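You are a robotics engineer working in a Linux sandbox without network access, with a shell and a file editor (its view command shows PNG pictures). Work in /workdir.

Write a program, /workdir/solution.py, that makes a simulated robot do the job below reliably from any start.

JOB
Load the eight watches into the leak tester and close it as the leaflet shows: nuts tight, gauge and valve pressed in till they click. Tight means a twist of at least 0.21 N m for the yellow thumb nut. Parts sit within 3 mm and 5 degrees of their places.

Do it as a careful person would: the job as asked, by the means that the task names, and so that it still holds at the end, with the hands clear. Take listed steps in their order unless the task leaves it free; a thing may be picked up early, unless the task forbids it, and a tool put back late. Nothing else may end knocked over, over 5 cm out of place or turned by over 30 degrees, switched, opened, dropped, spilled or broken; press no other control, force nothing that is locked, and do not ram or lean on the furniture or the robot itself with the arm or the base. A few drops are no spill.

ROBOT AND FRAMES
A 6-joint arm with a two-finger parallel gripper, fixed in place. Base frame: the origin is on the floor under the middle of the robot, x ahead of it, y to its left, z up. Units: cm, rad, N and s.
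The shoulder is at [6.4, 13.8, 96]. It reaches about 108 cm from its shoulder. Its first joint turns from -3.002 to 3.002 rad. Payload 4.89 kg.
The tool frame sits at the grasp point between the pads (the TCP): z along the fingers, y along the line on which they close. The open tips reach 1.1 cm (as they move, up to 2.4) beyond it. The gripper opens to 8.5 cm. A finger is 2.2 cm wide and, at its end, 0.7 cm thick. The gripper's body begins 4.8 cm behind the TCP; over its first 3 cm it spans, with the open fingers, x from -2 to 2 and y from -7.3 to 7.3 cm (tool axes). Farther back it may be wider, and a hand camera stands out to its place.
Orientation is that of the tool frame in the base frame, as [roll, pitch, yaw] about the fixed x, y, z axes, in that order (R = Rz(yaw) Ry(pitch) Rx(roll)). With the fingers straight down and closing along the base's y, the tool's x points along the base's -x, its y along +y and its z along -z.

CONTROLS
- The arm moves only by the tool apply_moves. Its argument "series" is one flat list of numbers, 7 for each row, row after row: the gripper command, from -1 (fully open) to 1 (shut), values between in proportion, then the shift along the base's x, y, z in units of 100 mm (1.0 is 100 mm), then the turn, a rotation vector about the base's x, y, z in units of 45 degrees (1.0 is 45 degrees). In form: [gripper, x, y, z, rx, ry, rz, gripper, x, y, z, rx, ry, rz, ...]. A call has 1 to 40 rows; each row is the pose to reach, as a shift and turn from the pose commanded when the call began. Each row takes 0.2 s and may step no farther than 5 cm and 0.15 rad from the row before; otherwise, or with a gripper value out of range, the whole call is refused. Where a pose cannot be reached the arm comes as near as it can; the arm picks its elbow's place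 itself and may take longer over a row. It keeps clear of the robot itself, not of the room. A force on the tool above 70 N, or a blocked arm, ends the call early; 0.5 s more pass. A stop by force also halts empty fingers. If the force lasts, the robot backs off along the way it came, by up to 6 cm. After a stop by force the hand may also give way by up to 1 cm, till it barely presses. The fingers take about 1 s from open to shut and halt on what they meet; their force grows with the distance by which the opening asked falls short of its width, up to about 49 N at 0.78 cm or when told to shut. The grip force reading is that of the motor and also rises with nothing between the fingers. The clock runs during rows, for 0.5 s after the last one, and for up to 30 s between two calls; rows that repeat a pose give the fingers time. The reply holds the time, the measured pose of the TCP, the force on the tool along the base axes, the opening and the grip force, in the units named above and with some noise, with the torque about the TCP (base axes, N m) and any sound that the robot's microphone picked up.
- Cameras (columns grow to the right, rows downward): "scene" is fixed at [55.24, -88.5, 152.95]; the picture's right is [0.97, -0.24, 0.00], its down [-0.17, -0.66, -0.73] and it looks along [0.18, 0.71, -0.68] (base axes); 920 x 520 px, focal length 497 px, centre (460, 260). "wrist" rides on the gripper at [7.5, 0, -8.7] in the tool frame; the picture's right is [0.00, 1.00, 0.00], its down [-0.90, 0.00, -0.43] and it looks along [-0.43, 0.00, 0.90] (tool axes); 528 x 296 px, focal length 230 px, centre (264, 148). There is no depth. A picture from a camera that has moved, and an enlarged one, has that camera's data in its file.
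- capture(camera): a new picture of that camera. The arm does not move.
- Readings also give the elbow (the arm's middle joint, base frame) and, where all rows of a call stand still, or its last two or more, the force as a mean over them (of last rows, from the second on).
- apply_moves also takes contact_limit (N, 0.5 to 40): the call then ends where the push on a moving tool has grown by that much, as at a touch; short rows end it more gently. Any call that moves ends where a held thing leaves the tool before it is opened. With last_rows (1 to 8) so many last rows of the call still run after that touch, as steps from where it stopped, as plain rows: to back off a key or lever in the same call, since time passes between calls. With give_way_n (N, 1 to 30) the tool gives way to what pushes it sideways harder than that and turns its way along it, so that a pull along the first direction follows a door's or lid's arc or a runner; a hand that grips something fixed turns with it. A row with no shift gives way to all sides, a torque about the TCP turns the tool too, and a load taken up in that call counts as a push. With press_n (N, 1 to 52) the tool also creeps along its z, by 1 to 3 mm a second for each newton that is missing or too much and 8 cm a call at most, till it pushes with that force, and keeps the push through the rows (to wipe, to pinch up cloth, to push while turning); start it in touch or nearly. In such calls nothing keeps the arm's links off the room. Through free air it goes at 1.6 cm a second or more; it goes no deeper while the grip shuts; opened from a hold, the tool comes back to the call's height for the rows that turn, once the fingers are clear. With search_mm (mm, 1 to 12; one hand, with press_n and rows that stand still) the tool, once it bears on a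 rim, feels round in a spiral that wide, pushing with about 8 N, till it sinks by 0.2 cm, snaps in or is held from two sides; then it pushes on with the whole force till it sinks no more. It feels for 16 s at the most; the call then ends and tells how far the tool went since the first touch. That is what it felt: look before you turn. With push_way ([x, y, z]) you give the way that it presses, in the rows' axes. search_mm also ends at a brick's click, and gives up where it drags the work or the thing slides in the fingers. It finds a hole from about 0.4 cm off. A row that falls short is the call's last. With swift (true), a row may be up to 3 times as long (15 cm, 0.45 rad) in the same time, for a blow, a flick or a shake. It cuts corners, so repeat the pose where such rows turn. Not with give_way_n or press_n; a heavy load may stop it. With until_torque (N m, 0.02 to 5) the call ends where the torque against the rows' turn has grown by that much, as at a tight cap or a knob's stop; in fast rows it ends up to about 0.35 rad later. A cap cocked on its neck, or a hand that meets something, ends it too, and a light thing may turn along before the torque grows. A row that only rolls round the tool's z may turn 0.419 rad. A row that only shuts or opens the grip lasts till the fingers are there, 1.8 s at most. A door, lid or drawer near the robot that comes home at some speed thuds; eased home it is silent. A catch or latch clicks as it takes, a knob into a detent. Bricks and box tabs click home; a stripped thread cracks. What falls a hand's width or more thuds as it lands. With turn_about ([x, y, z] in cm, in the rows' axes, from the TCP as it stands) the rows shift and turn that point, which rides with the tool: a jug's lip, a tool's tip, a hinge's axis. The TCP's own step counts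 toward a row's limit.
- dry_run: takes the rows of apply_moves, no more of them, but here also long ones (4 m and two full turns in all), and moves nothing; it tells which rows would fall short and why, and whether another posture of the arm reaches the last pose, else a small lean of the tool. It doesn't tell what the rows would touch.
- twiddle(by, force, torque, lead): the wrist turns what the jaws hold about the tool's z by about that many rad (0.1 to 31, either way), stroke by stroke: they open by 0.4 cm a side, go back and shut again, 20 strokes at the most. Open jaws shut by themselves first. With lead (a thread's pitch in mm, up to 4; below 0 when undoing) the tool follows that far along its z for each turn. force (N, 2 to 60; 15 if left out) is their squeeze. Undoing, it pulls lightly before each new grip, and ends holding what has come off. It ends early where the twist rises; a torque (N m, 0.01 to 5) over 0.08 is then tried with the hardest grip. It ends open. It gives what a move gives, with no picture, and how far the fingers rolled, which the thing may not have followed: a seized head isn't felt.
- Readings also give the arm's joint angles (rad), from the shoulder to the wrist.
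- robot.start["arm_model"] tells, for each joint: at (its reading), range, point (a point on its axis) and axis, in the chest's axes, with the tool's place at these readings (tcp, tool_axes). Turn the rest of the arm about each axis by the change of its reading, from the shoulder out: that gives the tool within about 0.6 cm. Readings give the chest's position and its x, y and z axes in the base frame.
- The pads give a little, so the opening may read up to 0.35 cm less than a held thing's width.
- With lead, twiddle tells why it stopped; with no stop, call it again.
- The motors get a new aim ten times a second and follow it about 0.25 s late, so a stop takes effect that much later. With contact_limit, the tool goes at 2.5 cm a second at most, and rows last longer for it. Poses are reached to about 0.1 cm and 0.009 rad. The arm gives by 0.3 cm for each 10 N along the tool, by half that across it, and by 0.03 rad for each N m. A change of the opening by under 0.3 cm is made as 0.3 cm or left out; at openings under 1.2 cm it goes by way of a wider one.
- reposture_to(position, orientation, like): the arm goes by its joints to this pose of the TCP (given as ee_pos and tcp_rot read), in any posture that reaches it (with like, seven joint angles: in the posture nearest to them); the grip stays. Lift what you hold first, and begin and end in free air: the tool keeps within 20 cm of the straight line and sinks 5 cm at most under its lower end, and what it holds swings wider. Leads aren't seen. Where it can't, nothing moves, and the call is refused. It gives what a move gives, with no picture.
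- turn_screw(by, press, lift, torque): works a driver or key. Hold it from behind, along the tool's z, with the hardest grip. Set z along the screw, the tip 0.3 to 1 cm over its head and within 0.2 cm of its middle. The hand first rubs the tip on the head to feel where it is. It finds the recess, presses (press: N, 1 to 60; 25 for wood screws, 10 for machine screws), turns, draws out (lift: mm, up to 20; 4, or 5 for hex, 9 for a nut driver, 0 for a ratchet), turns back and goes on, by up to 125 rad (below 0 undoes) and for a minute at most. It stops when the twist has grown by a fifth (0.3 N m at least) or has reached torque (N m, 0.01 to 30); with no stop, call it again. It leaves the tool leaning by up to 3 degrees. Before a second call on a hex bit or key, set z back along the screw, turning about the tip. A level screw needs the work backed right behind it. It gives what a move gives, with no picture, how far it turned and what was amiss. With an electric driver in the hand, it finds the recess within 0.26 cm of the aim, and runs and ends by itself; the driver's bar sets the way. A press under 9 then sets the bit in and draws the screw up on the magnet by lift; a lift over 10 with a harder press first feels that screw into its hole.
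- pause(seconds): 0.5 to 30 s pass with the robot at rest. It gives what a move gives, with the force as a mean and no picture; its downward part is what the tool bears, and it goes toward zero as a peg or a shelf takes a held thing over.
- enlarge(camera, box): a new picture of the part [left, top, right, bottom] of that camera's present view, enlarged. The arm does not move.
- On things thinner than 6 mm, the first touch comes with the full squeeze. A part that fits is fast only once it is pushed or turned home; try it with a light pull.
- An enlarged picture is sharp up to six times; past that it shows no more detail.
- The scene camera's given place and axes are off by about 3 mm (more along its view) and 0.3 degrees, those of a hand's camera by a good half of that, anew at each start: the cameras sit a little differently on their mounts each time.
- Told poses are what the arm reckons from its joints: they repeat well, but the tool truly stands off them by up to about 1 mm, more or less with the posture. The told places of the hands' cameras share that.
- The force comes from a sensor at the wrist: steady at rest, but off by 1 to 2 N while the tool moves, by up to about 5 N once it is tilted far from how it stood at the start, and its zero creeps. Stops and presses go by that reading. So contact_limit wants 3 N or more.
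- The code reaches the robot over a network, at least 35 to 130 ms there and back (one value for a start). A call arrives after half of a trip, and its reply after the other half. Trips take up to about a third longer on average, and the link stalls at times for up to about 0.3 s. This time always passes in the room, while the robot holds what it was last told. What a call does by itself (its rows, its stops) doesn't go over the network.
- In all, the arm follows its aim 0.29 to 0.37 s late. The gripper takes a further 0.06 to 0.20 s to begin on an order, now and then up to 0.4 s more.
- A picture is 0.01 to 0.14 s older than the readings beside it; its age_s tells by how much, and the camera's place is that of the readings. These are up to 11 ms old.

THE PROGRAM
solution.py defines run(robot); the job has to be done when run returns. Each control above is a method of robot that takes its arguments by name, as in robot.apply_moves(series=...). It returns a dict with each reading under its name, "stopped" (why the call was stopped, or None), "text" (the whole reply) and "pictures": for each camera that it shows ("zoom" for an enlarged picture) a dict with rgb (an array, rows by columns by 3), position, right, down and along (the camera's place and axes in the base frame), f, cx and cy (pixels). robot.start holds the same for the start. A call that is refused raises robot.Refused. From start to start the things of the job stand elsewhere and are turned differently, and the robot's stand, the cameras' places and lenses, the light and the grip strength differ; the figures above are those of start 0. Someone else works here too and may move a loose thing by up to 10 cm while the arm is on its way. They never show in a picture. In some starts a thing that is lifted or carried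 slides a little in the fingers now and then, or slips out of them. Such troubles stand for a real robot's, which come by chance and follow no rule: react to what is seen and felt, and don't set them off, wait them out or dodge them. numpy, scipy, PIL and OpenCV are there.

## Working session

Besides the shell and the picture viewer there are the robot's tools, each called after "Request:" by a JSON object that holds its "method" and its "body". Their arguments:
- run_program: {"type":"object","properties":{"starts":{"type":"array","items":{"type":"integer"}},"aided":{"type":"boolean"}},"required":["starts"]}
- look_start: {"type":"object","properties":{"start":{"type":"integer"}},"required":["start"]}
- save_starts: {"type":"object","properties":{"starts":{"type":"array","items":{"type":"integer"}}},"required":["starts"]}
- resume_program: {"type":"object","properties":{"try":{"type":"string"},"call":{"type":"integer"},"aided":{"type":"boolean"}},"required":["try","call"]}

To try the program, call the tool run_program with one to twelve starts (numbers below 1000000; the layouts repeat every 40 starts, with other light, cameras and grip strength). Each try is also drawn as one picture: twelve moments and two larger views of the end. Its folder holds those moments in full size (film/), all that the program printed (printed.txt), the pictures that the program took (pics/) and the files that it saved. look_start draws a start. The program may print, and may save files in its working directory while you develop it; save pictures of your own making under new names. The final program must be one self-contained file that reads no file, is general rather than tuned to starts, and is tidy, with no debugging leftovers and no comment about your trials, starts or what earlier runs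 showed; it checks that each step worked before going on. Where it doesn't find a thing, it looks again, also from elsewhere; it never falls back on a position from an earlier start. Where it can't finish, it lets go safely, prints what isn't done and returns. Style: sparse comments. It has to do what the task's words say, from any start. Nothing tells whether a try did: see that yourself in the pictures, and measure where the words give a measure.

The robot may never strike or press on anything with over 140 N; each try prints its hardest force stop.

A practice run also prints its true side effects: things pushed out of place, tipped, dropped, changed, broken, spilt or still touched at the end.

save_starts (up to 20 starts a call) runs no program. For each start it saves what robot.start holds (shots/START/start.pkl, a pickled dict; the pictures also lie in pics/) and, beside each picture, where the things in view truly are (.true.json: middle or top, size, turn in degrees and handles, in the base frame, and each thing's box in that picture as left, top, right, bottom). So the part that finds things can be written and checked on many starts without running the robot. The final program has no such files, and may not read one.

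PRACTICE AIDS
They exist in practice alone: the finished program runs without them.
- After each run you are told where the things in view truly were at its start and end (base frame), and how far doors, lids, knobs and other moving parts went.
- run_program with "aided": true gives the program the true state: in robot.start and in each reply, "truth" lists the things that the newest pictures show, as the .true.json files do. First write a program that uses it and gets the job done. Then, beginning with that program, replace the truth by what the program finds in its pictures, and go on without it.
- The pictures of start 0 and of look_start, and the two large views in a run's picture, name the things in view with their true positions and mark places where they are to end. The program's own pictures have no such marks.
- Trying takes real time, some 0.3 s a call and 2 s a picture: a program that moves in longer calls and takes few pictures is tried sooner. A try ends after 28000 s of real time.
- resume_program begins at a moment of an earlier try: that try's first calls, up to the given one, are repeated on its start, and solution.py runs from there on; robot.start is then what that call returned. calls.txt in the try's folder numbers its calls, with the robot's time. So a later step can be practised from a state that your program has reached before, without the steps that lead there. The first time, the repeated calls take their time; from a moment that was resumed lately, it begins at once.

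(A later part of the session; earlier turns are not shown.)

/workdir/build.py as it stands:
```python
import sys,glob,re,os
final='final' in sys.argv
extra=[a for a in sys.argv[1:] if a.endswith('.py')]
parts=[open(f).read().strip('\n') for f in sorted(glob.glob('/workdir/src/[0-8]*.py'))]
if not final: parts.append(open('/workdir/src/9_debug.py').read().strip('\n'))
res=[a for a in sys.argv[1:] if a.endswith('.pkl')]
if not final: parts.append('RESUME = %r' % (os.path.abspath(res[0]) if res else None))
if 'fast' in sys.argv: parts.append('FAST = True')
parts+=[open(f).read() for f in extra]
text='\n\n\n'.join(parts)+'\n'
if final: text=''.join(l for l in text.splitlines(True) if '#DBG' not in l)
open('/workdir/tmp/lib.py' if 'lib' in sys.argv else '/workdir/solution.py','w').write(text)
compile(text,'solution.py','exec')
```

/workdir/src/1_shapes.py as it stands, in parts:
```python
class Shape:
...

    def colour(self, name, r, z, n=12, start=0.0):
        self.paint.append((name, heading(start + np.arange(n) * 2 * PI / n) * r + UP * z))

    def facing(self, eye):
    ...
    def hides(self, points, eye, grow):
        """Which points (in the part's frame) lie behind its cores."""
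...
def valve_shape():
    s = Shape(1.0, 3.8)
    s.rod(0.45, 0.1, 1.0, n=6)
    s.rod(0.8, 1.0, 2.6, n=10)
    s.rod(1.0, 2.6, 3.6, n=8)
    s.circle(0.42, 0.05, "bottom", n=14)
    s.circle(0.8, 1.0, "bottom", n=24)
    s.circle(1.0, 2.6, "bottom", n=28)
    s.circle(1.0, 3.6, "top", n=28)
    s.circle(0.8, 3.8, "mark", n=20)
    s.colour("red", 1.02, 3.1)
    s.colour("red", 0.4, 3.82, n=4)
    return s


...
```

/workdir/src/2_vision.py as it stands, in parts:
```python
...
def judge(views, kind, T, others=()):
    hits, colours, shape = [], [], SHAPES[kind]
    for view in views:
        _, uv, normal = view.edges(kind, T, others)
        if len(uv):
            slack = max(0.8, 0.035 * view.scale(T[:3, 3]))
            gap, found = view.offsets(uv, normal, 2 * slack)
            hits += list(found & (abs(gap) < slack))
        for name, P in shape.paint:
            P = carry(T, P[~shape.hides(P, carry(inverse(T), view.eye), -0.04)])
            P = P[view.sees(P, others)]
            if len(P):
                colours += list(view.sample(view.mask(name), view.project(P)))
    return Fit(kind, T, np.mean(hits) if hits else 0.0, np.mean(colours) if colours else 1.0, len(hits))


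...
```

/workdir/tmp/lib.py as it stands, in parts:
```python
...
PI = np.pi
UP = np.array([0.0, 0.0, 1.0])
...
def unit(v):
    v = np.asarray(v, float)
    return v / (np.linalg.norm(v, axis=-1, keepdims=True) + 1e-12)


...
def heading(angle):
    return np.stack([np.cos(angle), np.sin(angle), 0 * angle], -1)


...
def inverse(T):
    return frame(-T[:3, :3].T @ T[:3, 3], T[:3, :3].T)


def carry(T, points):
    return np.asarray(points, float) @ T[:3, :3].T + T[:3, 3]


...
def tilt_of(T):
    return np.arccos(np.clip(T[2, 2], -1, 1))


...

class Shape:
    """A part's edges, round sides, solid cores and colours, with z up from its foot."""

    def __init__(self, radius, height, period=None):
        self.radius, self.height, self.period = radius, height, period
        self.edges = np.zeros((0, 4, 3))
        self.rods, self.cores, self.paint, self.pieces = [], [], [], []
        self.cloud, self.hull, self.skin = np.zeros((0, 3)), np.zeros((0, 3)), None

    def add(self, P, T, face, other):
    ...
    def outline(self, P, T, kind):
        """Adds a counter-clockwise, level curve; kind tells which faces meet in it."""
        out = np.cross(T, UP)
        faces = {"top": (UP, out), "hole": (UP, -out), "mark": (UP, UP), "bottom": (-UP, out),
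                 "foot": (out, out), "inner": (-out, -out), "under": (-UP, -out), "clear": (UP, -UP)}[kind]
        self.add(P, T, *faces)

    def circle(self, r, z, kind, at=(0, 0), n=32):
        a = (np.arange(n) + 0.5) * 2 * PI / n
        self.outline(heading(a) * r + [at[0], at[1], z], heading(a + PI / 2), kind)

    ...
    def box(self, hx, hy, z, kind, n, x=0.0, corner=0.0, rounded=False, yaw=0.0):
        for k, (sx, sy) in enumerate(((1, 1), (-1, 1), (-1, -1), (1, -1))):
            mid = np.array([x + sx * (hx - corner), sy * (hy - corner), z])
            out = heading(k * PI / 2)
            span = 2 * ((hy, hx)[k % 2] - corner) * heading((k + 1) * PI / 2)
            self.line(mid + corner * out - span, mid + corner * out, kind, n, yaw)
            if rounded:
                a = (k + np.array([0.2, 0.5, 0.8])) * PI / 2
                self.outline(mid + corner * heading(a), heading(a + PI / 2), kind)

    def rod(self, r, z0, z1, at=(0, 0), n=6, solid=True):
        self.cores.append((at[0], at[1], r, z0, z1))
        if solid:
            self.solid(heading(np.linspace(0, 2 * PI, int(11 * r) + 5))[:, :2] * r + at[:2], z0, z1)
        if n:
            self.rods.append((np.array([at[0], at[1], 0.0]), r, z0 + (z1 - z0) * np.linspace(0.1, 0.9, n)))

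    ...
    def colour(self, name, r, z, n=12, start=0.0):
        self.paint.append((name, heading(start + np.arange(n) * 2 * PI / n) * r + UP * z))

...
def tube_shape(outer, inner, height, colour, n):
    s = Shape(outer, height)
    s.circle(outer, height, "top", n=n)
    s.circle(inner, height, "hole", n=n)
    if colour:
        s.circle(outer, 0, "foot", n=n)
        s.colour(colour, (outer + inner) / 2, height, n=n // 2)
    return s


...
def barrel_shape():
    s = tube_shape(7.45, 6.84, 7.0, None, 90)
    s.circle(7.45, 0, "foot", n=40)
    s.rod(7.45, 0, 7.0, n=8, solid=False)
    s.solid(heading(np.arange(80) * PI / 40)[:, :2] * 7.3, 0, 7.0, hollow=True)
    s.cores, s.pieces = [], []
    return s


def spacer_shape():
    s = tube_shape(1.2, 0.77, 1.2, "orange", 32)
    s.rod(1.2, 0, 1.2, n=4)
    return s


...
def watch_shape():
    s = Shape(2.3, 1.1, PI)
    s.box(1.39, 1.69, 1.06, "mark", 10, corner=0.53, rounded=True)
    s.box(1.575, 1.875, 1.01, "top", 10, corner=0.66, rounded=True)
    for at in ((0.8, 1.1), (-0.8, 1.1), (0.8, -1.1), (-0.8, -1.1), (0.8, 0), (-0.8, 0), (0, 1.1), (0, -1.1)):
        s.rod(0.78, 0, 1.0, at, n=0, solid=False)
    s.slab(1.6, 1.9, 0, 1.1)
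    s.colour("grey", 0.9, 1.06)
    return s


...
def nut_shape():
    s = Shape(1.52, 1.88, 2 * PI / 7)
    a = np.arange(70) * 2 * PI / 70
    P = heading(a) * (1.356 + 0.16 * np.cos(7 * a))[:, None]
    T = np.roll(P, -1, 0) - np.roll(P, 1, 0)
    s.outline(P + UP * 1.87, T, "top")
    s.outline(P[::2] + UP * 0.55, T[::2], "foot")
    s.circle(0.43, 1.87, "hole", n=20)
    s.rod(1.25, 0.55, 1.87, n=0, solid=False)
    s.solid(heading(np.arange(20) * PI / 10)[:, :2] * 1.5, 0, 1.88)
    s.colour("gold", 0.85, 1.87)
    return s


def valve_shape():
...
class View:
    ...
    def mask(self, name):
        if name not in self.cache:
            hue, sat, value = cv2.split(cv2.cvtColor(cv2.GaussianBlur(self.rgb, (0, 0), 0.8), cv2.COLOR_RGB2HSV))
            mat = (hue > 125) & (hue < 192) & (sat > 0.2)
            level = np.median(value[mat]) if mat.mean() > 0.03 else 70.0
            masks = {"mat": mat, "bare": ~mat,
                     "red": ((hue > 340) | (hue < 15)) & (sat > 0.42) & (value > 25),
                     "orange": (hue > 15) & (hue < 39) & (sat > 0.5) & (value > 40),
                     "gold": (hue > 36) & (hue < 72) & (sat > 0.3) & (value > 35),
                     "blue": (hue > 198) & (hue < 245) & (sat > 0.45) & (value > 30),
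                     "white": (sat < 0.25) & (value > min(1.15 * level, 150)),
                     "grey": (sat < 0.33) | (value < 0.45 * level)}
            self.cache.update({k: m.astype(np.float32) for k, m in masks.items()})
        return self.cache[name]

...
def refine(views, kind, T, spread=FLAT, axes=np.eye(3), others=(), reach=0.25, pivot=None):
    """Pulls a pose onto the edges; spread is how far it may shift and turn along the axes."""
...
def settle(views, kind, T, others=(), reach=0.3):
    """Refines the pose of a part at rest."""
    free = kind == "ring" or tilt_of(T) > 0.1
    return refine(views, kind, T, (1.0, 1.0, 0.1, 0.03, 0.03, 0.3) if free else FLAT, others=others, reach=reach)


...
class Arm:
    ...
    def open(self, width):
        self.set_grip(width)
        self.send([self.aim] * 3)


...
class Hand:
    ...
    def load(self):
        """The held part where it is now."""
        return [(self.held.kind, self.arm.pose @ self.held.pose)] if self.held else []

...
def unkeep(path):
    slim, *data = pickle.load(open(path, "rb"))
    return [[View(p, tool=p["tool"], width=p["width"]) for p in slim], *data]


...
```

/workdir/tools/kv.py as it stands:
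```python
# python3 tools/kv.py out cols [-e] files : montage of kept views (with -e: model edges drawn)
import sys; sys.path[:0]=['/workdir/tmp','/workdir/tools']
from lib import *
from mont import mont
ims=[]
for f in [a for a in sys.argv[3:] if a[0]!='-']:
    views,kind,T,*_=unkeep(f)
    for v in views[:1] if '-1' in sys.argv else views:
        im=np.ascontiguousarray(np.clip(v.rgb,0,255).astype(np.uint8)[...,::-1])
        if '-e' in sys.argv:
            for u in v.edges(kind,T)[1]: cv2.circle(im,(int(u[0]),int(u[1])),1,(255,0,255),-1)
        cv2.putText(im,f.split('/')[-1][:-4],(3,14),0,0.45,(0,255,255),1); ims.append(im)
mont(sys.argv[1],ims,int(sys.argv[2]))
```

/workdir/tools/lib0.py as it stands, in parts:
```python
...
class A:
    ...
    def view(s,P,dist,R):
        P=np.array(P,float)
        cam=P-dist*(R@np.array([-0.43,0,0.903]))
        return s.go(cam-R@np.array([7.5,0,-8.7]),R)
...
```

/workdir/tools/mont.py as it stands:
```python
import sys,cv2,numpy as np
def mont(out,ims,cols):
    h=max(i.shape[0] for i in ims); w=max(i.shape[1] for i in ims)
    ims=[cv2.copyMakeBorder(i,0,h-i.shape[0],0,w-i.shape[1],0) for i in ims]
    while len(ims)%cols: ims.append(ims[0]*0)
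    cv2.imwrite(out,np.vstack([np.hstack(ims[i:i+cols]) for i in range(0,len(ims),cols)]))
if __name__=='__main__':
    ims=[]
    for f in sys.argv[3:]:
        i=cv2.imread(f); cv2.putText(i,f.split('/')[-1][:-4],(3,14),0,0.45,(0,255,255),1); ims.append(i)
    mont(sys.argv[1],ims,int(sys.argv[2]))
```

View /workdir/tmp/a.png

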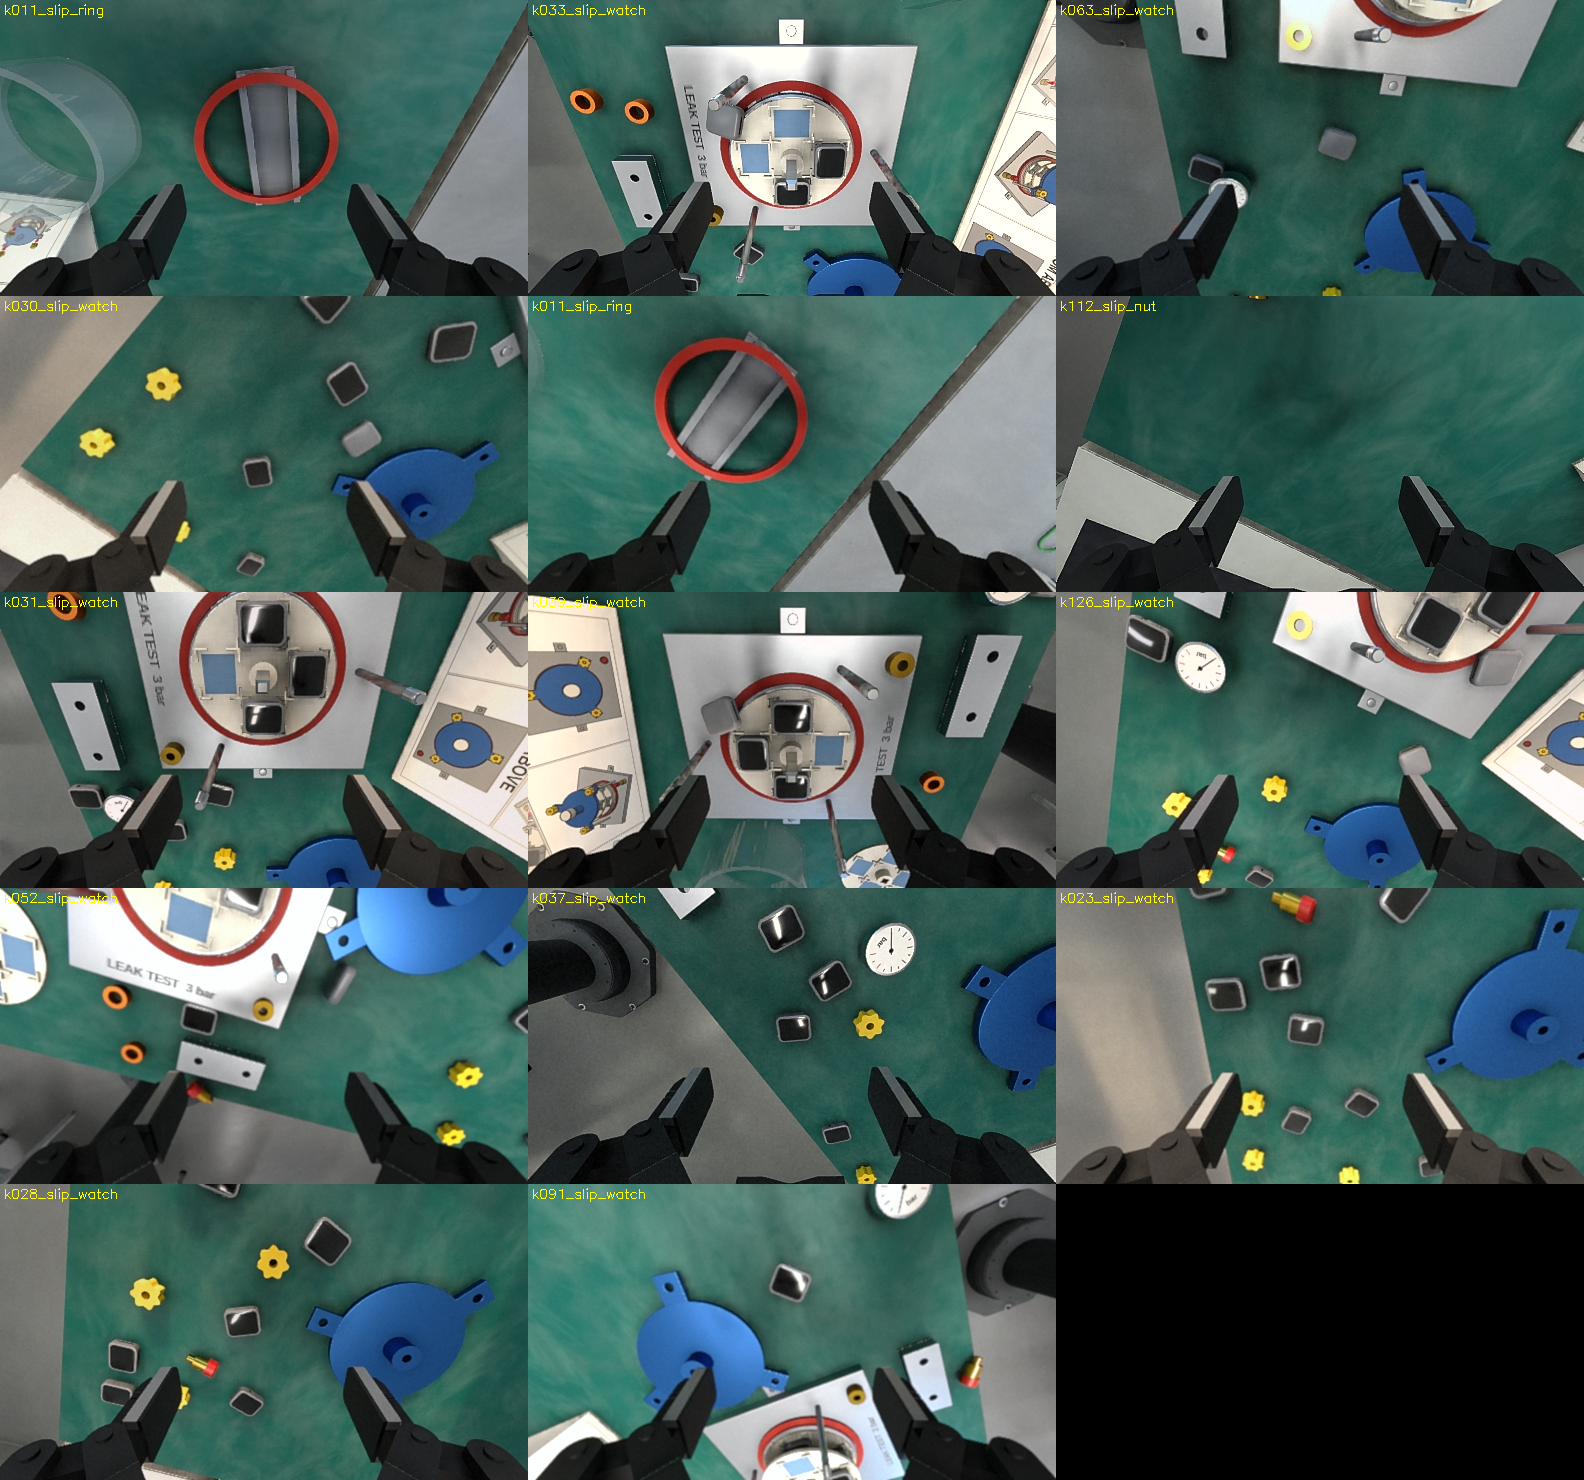

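```bash
cd /workdir && cp -r src tmp/src_v1 && cp tmp/lib.py tmp/lib_old.py && python3 - <<'EOF'
import re
p='src/1_shapes.py'; s=open(p).read()
s=s.replace('''class Shape:
    """A part's edges''','''QUADRANTS = ((1, 1), (-1, 1), (-1, -1), (1, -1))


class Shape:
    """A part's edges''')
s=s.replace("enumerate(((1, 1), (-1, 1), (-1, -1), (1, -1))):","enumerate(QUADRANTS):")
s=s.replace('''    if colour:
        s.circle(outer, 0, "foot", n=n)
        s.colour(colour, (outer + inner) / 2, height, n=n // 2)
''','''    if colour:
        s.circle(outer, 0, "bottom", n=n)
        s.colour(colour, (outer + inner) / 2, height, n=n // 2)
''')
s=s.replace('''    s.circle(7.45, 0, "foot", n=40)
''','''    s.circle(7.45, 0, "clear", n=40)
    s.circle(6.84, 0, "clear", n=40)
''')
s=s.replace('''    s.rod(1.2, 0, 1.2, n=4)
    return s
''','''    s.circle(0.77, 0, "under")
    s.rod(1.2, 0, 1.2, n=6)
    s.colour("orange", 1.18, 0.6)
    return s
''')
s=s.replace('''    s.box(1.575, 1.875, 1.01, "top", 10, corner=0.66, rounded=True)
''','''    arc = np.linspace(0, PI / 2, 6)
    s.skin = np.vstack([heading(arc + k * PI / 2) * (0.39 + 0.31 * np.sin(a)) + [0.94 * sx, 1.24 * sy, z]
                        for a in arc for z in (0.31 - 0.31 * np.cos(a), 0.81 + 0.31 * np.cos(a))
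                        for k, (sx, sy) in enumerate(QUADRANTS)])
''')
s=s.replace('''    s.colour("grey", 0.9, 1.06)
''','''    s.colour("grey", 0.9, 1.06)
    s.colour("pale", 0.9, 0.0)
''')
s=s.replace('''    s.outline(P[::2] + UP * 0.55, T[::2], "foot")
    s.circle(0.43, 1.87, "hole", n=20)
''','''    s.outline(P[::2] + UP * 0.55, T[::2], "bottom")
    s.circle(0.43, 1.87, "hole", n=20)
    s.circle(0.43, 0, "under", n=14)
    s.circle(0.7, 0, "bottom", n=20)
    s.rod(0.7, 0, 0.55, n=3, solid=False)
''')
s=s.replace('''    s.colour("gold", 0.85, 1.87)
''','''    s.colour("gold", 0.85, 1.87)
    s.colour("gold", 1.0, 0.55)
    s.colour("gold", 1.24, 1.2)
''')
open(p,'w').write(s)
p='src/2_vision.py'; s=open(p).read()
s=s.replace('''                     "grey": (sat < 0.33)''','''                     "pale": (sat < 0.33) & (value > 0.9 * level),
                     "grey": (sat < 0.33)''')
open(p,'w').write(s)
EOF
python3 build.py lib && cat > tmp/cmp.py <<'EOF'
import sys,glob,random; sys.path[:0]=['/workdir/tmp']
import lib, lib_old, numpy as np
random.seed(0)
for kind in ('watch','nut','spacer','barrel'):
  for tag in ('close','grip','hand','placed'):
    fs=glob.glob('runs/01[456]*/k*_%s_%s.pkl'%(tag,kind)); random.shuffle(fs); rows=[]
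    for f in fs[:40]:
        v,k,T=lib.unkeep(f); vo,_,_=lib_old.unkeep(f)
        if tag in('close','grip'):
            a=lib_old.settle(vo,kind,T); b=lib.settle(v,kind,T)
        else:
            a=lib_old.refine(vo,kind,T,lib.LOOSE,reach=0.1); b=lib.refine(v,kind,T,lib.LOOSE,reach=0.1)
        da,db=lib.inverse(T)@a.pose,lib.inverse(T)@b.pose
        rows.append([a.support,b.support,b.colour,np.linalg.norm(da[:3,3]),np.linalg.norm(db[:3,3]),np.degrees(lib.tilt_of(da)),np.degrees(lib.tilt_of(db))])
    r=np.array(rows); print(kind,tag,len(r),'sup old/new,col: med',np.median(r[:,:3],0).round(2),'p5',np.percentile(r[:,:3],5,0).round(2),'shift,tilt old/new med',np.median(r[:,3:],0).round(2),'p95',np.percentile(r[:,3:],95,0).round(2))
EOF
python3 tmp/cmp.py
```

```text
watch close 40 sup old/new,col: med [0.83 0.97 1.  ] p5 [0.53 0.62 0.95] shift,tilt old/new med [0.01 0.01 0.03 0.04] p95 [0.02 0.03 0.09 0.11]
watch grip 40 sup old/new,col: med [0.91 0.98 1.  ] p5 [0.64 0.75 1.  ] shift,tilt old/new med [0.01 0.01 0.04 0.05] p95 [0.02 0.04 0.15 0.11]
watch hand 40 sup old/new,col: med [0.89 0.94 1.  ] p5 [0.63 0.81 1.  ] shift,tilt old/new med [0.02 0.01 0.16 0.18] p95 [0.05 0.13 0.6  2.1 ]
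watch placed 40 sup old/new,col: med [0.87 0.93 1.  ] p5 [0.75 0.84 1.  ] shift,tilt old/new med [0.08 0.07 0.39 0.74] p95 [0.14 0.19 3.14 3.48]
nut close 23 sup old/new,col: med [0.96 0.96 1.  ] p5 [0.91 0.91 1.  ] shift,tilt old/new med [0.01 0.01 0.04 0.04] p95 [0.01 0.01 0.06 0.06]
nut grip 23 sup old/new,col: med [0.97 0.97 1.  ] p5 [0.93 0.93 1.  ] shift,tilt old/new med [0.01 0.01 0.04 0.04] p95 [0.01 0.01 0.16 0.16]
nut hand 22 sup old/new,col: med [0.96 0.96 1.  ] p5 [0.88 0.88 1.  ] shift,tilt old/new med [0.02 0.02 0.15 0.15] p95 [0.05 0.05 0.47 0.47]
nut placed 20 sup old/new,col: med [0.94 0.94 1.  ] p5 [0.87 0.87 1.  ] shift,tilt old/new med [0.05 0.05 0.24 0.24] p95 [0.07 0.07 0.45 0.45]
spacer close 26 sup old/new,col: med [0.99 0.99 1.  ] p5 [0.96 0.96 1.  ] shift,tilt old/new med [0.   0.01 0.09 0.09] p95 [0.01 0.02 0.15 0.15]
spacer grip 25 sup old/new,col: med [0.97 0.97 0.95] p5 [0.94 0.93 0.95] shift,tilt old/new med [0.   0.   0.06 0.06] p95 [0.01 0.01 0.12 0.12]
spacer hand 25 sup old/new,col: med [0.94 0.94 0.91] p5 [0.9 0.9 0.9] shift,tilt old/new med [0.02 0.02 0.31 0.31] p95 [0.05 0.05 0.49 0.49]
spacer placed 25 sup old/new,col: med [0.82 0.83 0.78] p5 [0.8  0.8  0.74] shift,tilt old/new med [0.06 0.07 0.15 0.16] p95 [0.13 0.13 0.34 0.37]
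barrel close 7 sup old/new,col: med [0.88 0.87 1.  ] p5 [0.87 0.83 1.  ] shift,tilt old/new med [0.   0.01 0.03 0.04] p95 [0.01 0.01 0.03 0.06]
barrel grip 7 sup old/new,col: med [0.96 0.92 1.  ] p5 [0.92 0.88 1.  ] shift,tilt old/new med [0.   0.01 0.01 0.05] p95 [0.02 0.03 0.04 0.12]
barrel hand 10 sup old/new,col: med [0.75 0.75 1.  ] p5 [0.68 0.48 1.  ] shift,tilt old/new med [0.05 0.03 0.2  0.14] p95 [0.18 0.09 0.99 0.42]
barrel placed 7 sup old/new,col: med [0.74 0.6  1.  ] p5 [0.69 0.55 1.  ] shift,tilt old/new med [0.04 0.04 0.09 0.15] p95 [0.05 0.06 0.26 0.29]
```

```bash
cd /workdir && python3 - <<'EOF'
p='src/1_shapes.py'; s=open(p).read()
s=s.replace('''    def colour(self, name, r, z, n=12, start=0.0):
        self.paint.append((name, heading(start + np.arange(n) * 2 * PI / n) * r + UP * z))
''','''    def colour(self, name, r, z, n=12, start=0.0, face=1):
        """Coloured spots on a face that looks up (1), outward (0) or down (-1)."""
        out = heading(start + np.arange(n) * 2 * PI / n)
        self.paint.append((name, out * r + UP * z, out * (face == 0) + UP * face))
''')
s=s.replace('''    s.colour("orange", 1.18, 0.6)
''','''    s.colour("orange", 1.2, 0.6, face=0)
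''')
s=s.replace('s.colour("pale", 0.9, 0.0)','s.colour("pale", 0.9, 0.0, face=-1)')
s=s.replace('s.colour("gold", 1.0, 0.55)','s.colour("gold", 1.0, 0.55, face=-1)')
s=s.replace('s.colour("gold", 1.24, 1.2)','s.colour("gold", 1.25, 1.2, face=0)')
s=s.replace('s.colour("red", 1.02, 3.1)','s.colour("red", 1.02, 3.1, face=0)')
open(p,'w').write(s)
p='src/2_vision.py'; s=open(p).read()
s=s.replace('''        for name, P in shape.paint:
            P = carry(T, P[~shape.hides(P, carry(inverse(T), view.eye), -0.04)])
''','''        eye = carry(inverse(T), view.eye)
        for name, P, face in shape.paint:
            P = carry(T, P[((unit(eye - P) * face).sum(1) > 0.3) & ~shape.hides(P, eye, -0.04)])
''')
open(p,'w').write(s)
EOF
python3 build.py lib; ls runs/01[456]*/k*_hand_barrel.pkl; python3 tools/kv.py tmp/a.png 3 -e runs/01[456]*/k*_hand_barrel.pkl; grep -h "in hand barrel" runs/01[456]*/log.txt
```

```text
runs/014_start2/k081_hand_barrel.pkl
runs/014_start2/k082_hand_barrel.pkl
runs/014_start2/k083_hand_barrel.pkl
runs/014_start2/k084_hand_barrel.pkl
runs/014_start3/k084_hand_barrel.pkl
runs/014_start4/k081_hand_barrel.pkl
runs/015_start13/k080_hand_barrel.pkl
runs/015_start14/k076_hand_barrel.pkl
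runs/015_start5/k084_hand_barrel.pkl
runs/015_start7/k085_hand_barrel.pkl
in hand barrel[71.51 6.41 86.63 y-15.2 t4.2] s0.75 c1.00 n55 same 0.62 of 0.92 change [0.52 0.02 0.54 y-0.6 t4.3] SLID
in hand barrel[70.92 6.69 85.84 y-60.1 t1.9] s0.75 c1.00 n59 same 0.73 of 0.92 change [-0.24 0.01 -0.25 y-0.3 t2.0] 
in hand barrel[70.75 6.94 85.55 y-61.3 t4.1] s0.78 c1.00 n64 same 0.71 of 0.92 change [-0.52 0.05 -0.53 y-1.5 t4.2] SLID
in hand barrel[70.93 6.52 86.08 y-15.0 t0.2] s0.75 c1.00 n64 same 0.77 of 0.92 change [0.01 -0.03 -0.02 y0.0 t0.1] 
in hand barrel[71.02 -18.49 85.98 y-15.0 t0.4] s0.81 c1.00 n73 same 0.56 of 0.95 change [0.02 0.02 -0.06 y-0.0 t0.3] 
in hand barrel[76.09 -3.63 86.15 y-30.0 t0.1] s0.67 c1.00 n73 same 0.63 of 0.97 change [0.01 -0.02 -0.02 y0.0 t0.2] 
in hand barrel[76.06 -18.52 86.03 y-14.9 t0.0] s0.74 c1.00 n70 same 0.71 of 0.94 change [0.01 -0.02 -0.02 y-0.0 t0.1] 
in hand barrel[70.98 -3.44 86.05 y-29.7 t0.2] s0.82 c1.00 n68 same 0.70 of 0.99 change [0.00 0.02 -0.02 y-0.0 t0.2] 
in hand barrel[81.05 -13.43 86.00 y-15.0 t0.5] s0.81 c1.00 n74 same 0.71 of 0.99 change [-0.01 0.00 -0.04 y0.0 t0.1] 
in hand barrel[76.02 -8.45 86.03 y-15.1 t0.2] s0.75 c1.00 n72 same 0.65 of 0.93 change [0.01 -0.01 -0.04 y0.0 t0.1] 
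```

View /workdir/tmp/a.png

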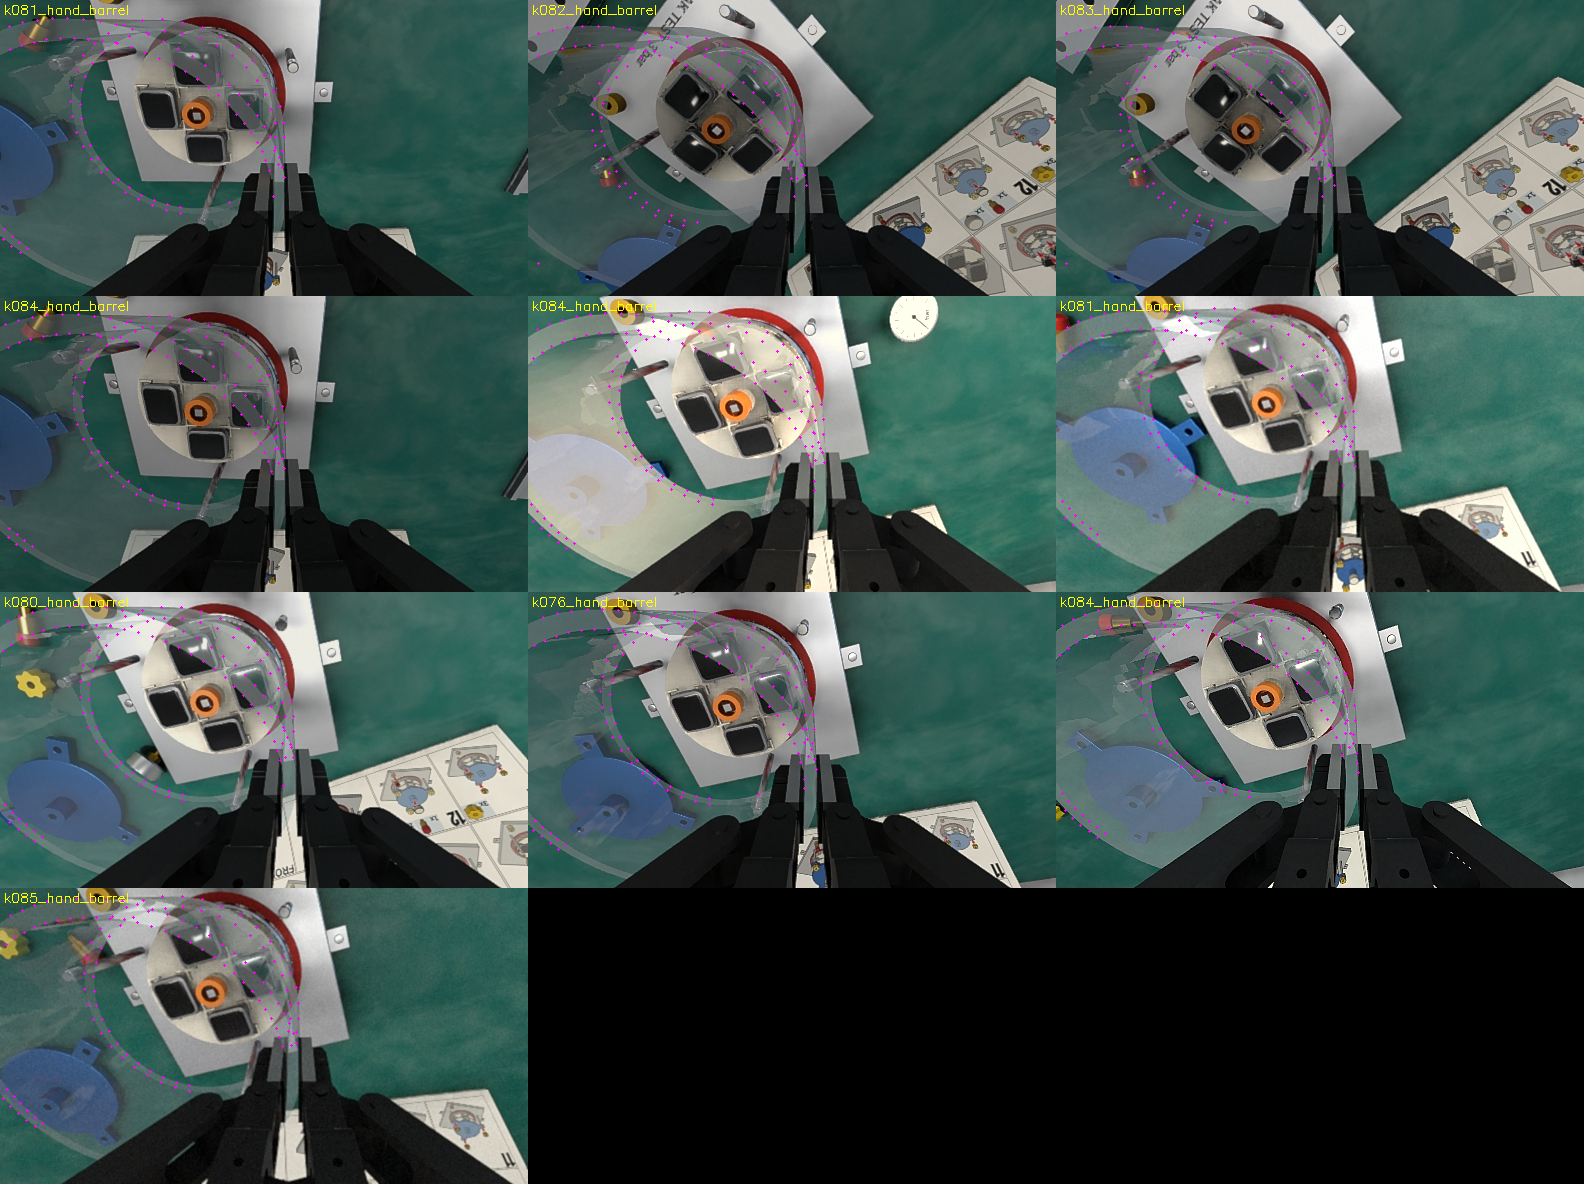

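```bash
cd /workdir && cat > tmp/low.py <<'EOF'
import sys,glob; sys.path[:0]=['/workdir/tmp']
from lib import *
res={}
for f in glob.glob('runs/01[456]*/k*_close_*.pkl'):
    v,k,T=unkeep(f); b=settle(v,k,T); res.setdefault(k,[]).append((round(float(b.merit),2),f))
for k,r in res.items():
    r.sort(); print(k,len(r),[a for a,_ in r[:14]])
open('tmp/low.txt','w').write(' '.join(f for _,f in res['watch'][:9]))
EOF
python3 tmp/low.py; python3 tools/kv.py tmp/a.png 3 -e $(cat tmp/low.txt); grep "placed ring" runs/01[456]*/log.txt | cut -c1-140; python3 -c "
import pickle; s=pickle.load(open('shots/0/start.pkl','rb')); import numpy as np; m=s['arm_model']; print(np.round(m['point'],1), m['tcp'], m['range'])"
```

```text
watch 210 [0.0, 0.0, 0.0, 0.0, 0.0, 0.52, 0.65, 0.7, 0.77, 0.82, 0.82, 0.84, 0.84, 0.84]
disc 39 [0.0, 0.04, 0.9, 0.94, 0.94, 0.94, 0.95, 0.95, 0.95, 0.95, 0.95, 0.95, 0.96, 0.96]
spacer 26 [0.0, 0.95, 0.97, 0.97, 0.98, 0.98, 0.98, 0.98, 0.98, 0.99, 0.99, 0.99, 0.99, 0.99]
ring 21 [0.83, 0.84, 0.86, 0.88, 0.88, 0.89, 0.9, 0.9, 0.9, 0.9, 0.9, 0.91, 0.91, 0.91]
lid 13 [0.4, 0.41, 0.41, 0.42, 0.42, 0.88, 0.89, 0.89, 0.9, 0.91, 0.92, 0.92, 0.95]
valve 7 [0.81, 0.84, 0.84, 0.84, 0.86, 0.93, 0.96]
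nut 23 [0.82, 0.9, 0.92, 0.93, 0.94, 0.94, 0.94, 0.95, 0.95, 0.95, 0.95, 0.96, 0.96, 0.96]
gauge 8 [0.84, 0.88, 0.89, 0.92, 0.92, 0.93, 0.94, 0.95]
barrel 7 [0.81, 0.87, 0.87, 0.87, 0.88, 0.89, 0.9]
runs/014_start1/log.txt:placed ring[86.11 -13.50 75.52 y-30.1 t0.5] s0.89 c1.00 n107 [0.10 0.08 -0.06 y0.0 t0.5]
runs/014_start2/log.txt:placed ring[70.98 6.53 75.53 y-30.0 t0.6] s0.87 c1.00 n107 [0.01 0.02 -0.08 y-0.0 t0.6]
runs/014_start3/log.txt:placed ring[71.08 -18.47 75.48 y-29.9 t0.6] s0.93 c1.00 n103 [0.01 0.10 -0.11 y0.0 t0.6]
runs/014_start4/log.txt:placed ring[76.15 -3.56 75.53 y-45.1 t0.7] s0.89 c1.00 n104 [0.01 0.10 -0.11 y-0.0 t0.7]
runs/015_start11/log.txt:placed ring[75.96 -23.38 75.56 y-44.9 t0.5] s0.92 c0.99 n109 [-0.11 0.04 -0.04 y0.0 t0.5]
runs/015_start12/log.txt:placed ring[81.05 -3.35 75.47 y-44.9 t0.6] s0.92 c1.00 n104 [-0.08 0.13 -0.10 y0.0 t0.6]
runs/015_start13/log.txt:placed ring[76.02 -18.38 75.50 y-30.1 t0.7] s0.92 c1.00 n105 [-0.04 0.10 -0.07 y-0.0 t0.7]
runs/015_start14/log.txt:placed ring[71.06 -3.43 75.52 y-45.0 t0.4] s0.88 c1.00 n105 [0.05 0.09 -0.07 y0.0 t0.4]
runs/015_start17/log.txt:placed ring[76.08 -13.39 75.41 y-30.0 t0.3] s0.90 c1.00 n105 [0.05 0.08 -0.15 y0.0 t0.3]
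runs/015_start5/log.txt:placed ring[80.92 -13.66 76.16 y-30.0 t4.5] s0.82 c1.00 n147 [0.03 -0.16 0.62 y0.0 t4.5]
runs/015_start6/log.txt:placed ring[76.00 -18.37 75.49 y-29.9 t0.5] s0.92 c1.00 n106 [-0.06 0.07 -0.09 y0.0 t0.5]
runs/015_start7/log.txt:placed ring[75.96 -8.36 75.47 y-30.1 t0.6] s0.89 c1.00 n106 [-0.09 0.03 -0.12 y0.0 t0.6]
runs/015_start8/log.txt:placed ring[81.01 -13.39 75.51 y-29.9 t0.5] s0.92 c1.00 n106 [-0.02 0.11 -0.07 y0.0 t0.5]
runs/015_start9/log.txt:placed ring[80.96 -18.40 75.48 y-29.9 t0.7] s0.88 c0.99 n106 [-0.08 0.08 -0.12 y-0.0 t0.7]
runs/016_start1/log.txt:placed ring[86.09 -13.51 75.52 y-30.1 t0.6] s0.86 c1.00 n105 [0.09 0.06 -0.07 y0.0 t0.6]
runs/016_start12/log.txt:placed ring[80.98 -3.45 75.48 y-45.0 t0.5] s0.89 c1.00 n106 [-0.06 0.01 -0.10 y0.0 t0.5]
runs/016_start17/log.txt:placed ring[76.12 -13.36 75.36 y-29.9 t0.3] s0.89 c1.00 n107 [0.05 0.13 -0.13 y0.0 t0.3]
runs/016_start6/log.txt:placed ring[76.00 -18.37 75.49 y-29.9 t0.5] s0.93 c0.99 n106 [-0.06 0.07 -0.09 y0.0 t0.5]
runs/016_start9/log.txt:placed ring[80.97 -18.36 75.48 y-29.8 t0.7] s0.88 c1.00 n108 [-0.09 0.11 -0.12 y-0.0 t0.7]
[[ 6.   0.   0. ]
 [ 6.4 13.8  0. ]
 [ 6.4 13.8  0. ]
 [ 5.7  0.7 42.5]
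 [44.4 -0.5 36.2]
 [44.7 12.2 36.2]
 [54.7 11.9 26.3]] [54.75, 11.9, 12.05] [[-2.96706, 2.96706], [-1.65806, 1.95477], [0.0, 0.0], [0.03491, 2.86234], [-1.15192, 4.76475], [-2.96706, 2.96706], [-3.05433, 3.05433]]
```

View /workdir/tmp/a.png

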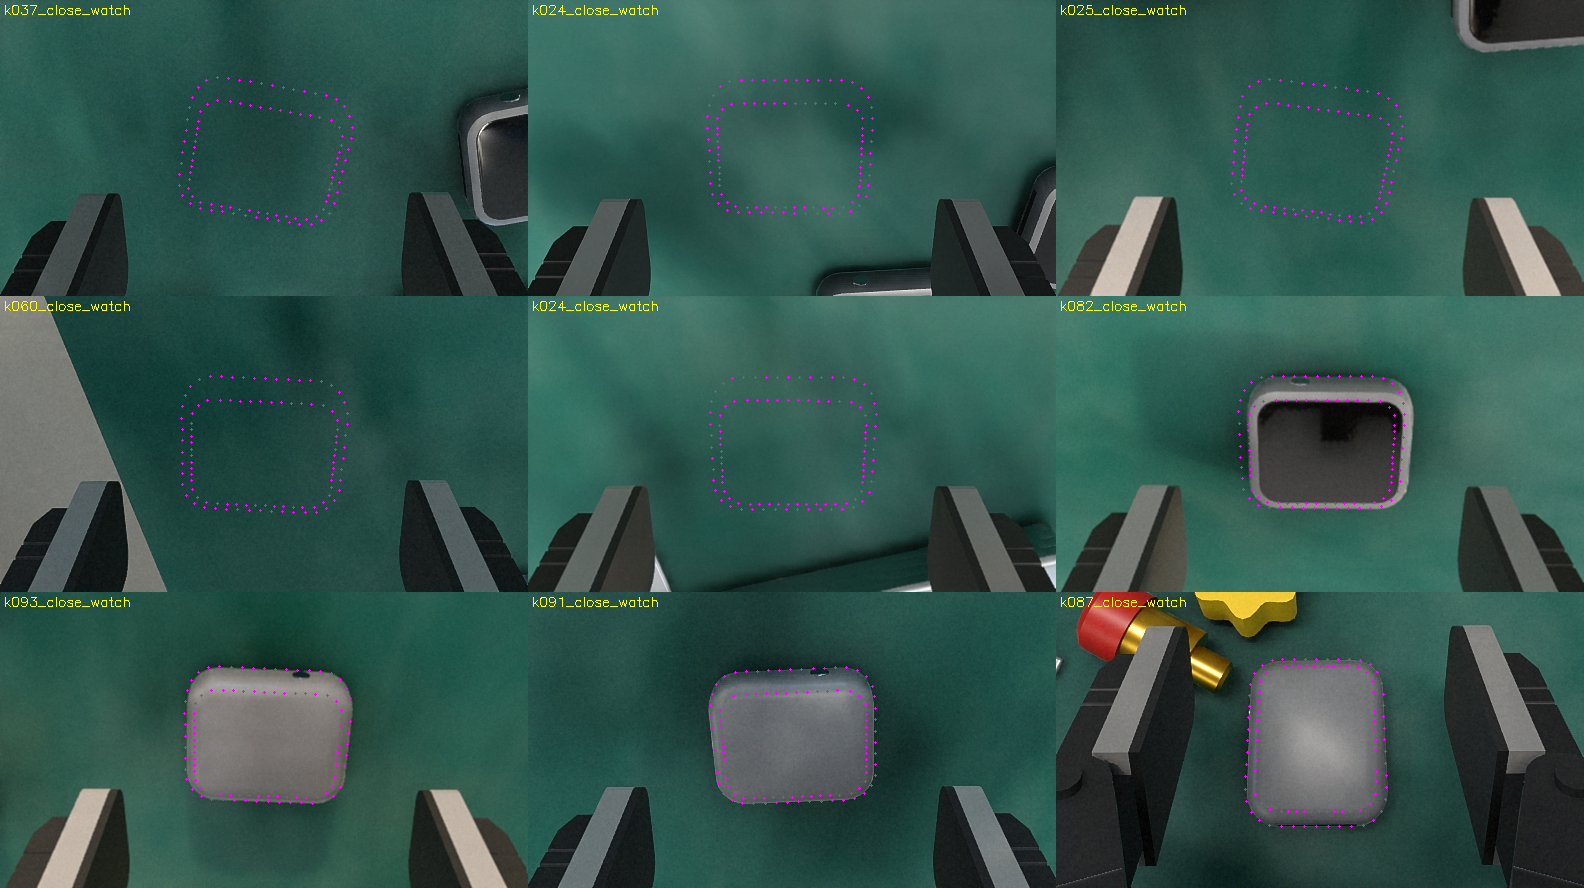

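```bash
cd /workdir && cat > tmp/low.py <<'EOF'
import sys,glob; sys.path[:0]=['/workdir/tmp']
from lib import *
for f in sorted(glob.glob('runs/01[456]*/k*_close_lid.pkl')):
    v,k,T=unkeep(f); b=settle(v,k,T); print(f,b)
EOF
python3 tmp/low.py; grep -A12 "plan lid" runs/015_start5/log.txt | grep -v "^  move" | cut -c1-200 | head -20; grep -E "placed (barrel|lid)" runs/015_start5/log.txt
```

```text
runs/014_start2/k087_close_lid.pkl lid[78.60 -22.62 73.99 y105.9 t0.0] s0.92 c1.00 n318
runs/014_start3/k087_close_lid.pkl lid[78.13 -44.45 73.97 y86.8 t0.2] s0.88 c1.00 n237
runs/014_start4/k084_close_lid.pkl lid[81.33 -26.06 74.05 y104.1 t0.1] s0.90 c1.00 n318
runs/015_start13/k083_close_lid.pkl lid[87.44 -46.20 73.98 y31.7 t0.1] s0.89 c1.00 n224
runs/015_start14/k079_close_lid.pkl lid[82.41 -26.96 73.97 y50.9 t0.1] s0.95 c1.00 n318
runs/015_start14/k088_close_lid.pkl lid[62.03 23.96 73.98 y120.2 t0.1] s0.42 c1.00 n318
runs/015_start14/k097_close_lid.pkl lid[62.10 24.00 73.99 y120.0 t0.1] s0.41 c1.00 n318
runs/015_start14/k106_close_lid.pkl lid[62.02 23.98 73.99 y120.1 t0.1] s0.42 c1.00 n318
runs/015_start14/k115_close_lid.pkl lid[62.11 23.99 73.98 y120.5 t0.1] s0.41 c1.00 n319
runs/015_start14/k124_close_lid.pkl lid[62.03 23.97 73.99 y120.7 t0.1] s0.40 c1.00 n318
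runs/015_start14/k128_close_lid.pkl lid[62.02 23.97 74.01 y5.8 t0.1] s0.92 c1.00 n318
runs/015_start5/k087_close_lid.pkl lid[90.03 -38.08 73.93 y76.2 t0.1] s0.91 c1.00 n321
runs/015_start7/k088_close_lid.pkl lid[86.25 -37.43 74.00 y4.5 t0.3] s0.89 c1.00 n235
plan lid[89.99 -38.09 73.94 y76.2 t0.1] s0.99 c1.00 n159 final tool [89.88 -37.98 77.94 y136.2 t171.5] cost 0.72 0.8 goal [80.98 -13.50 82.54 y119.9 t0.0]
close lid[90.03 -38.08 73.93 y76.2 t0.1] s0.91 c1.00 n322 planned [89.99 -38.09 73.94 y76.2 t0.1]
closed 2.87 36.9
gripped lid[89.99 -38.08 73.97 y76.0 t0.0] s0.95 c1.00 n244 free [0.00 0.01 0.01 y-0.0 t0.1] in tool [-0.01 -0.05 -0.07 y0.1 t0.1]
in hand lid[81.04 -13.46 85.64 y119.7 t0.4] s0.88 c1.00 n248 same 0.78 of 0.95 change [0.02 -0.01 -0.00 y-0.2 t0.2] 
placed barrel[80.99 -13.46 76.07 y-15.1 t0.1] s0.72 c1.00 n142 [-0.00 0.04 0.03 y-0.0 t0.1]
placed lid[80.96 -13.44 82.53 y119.8 t0.1] s0.93 c1.00 n253 [0.06 -0.02 -0.01 y-0.1 t0.1]
```

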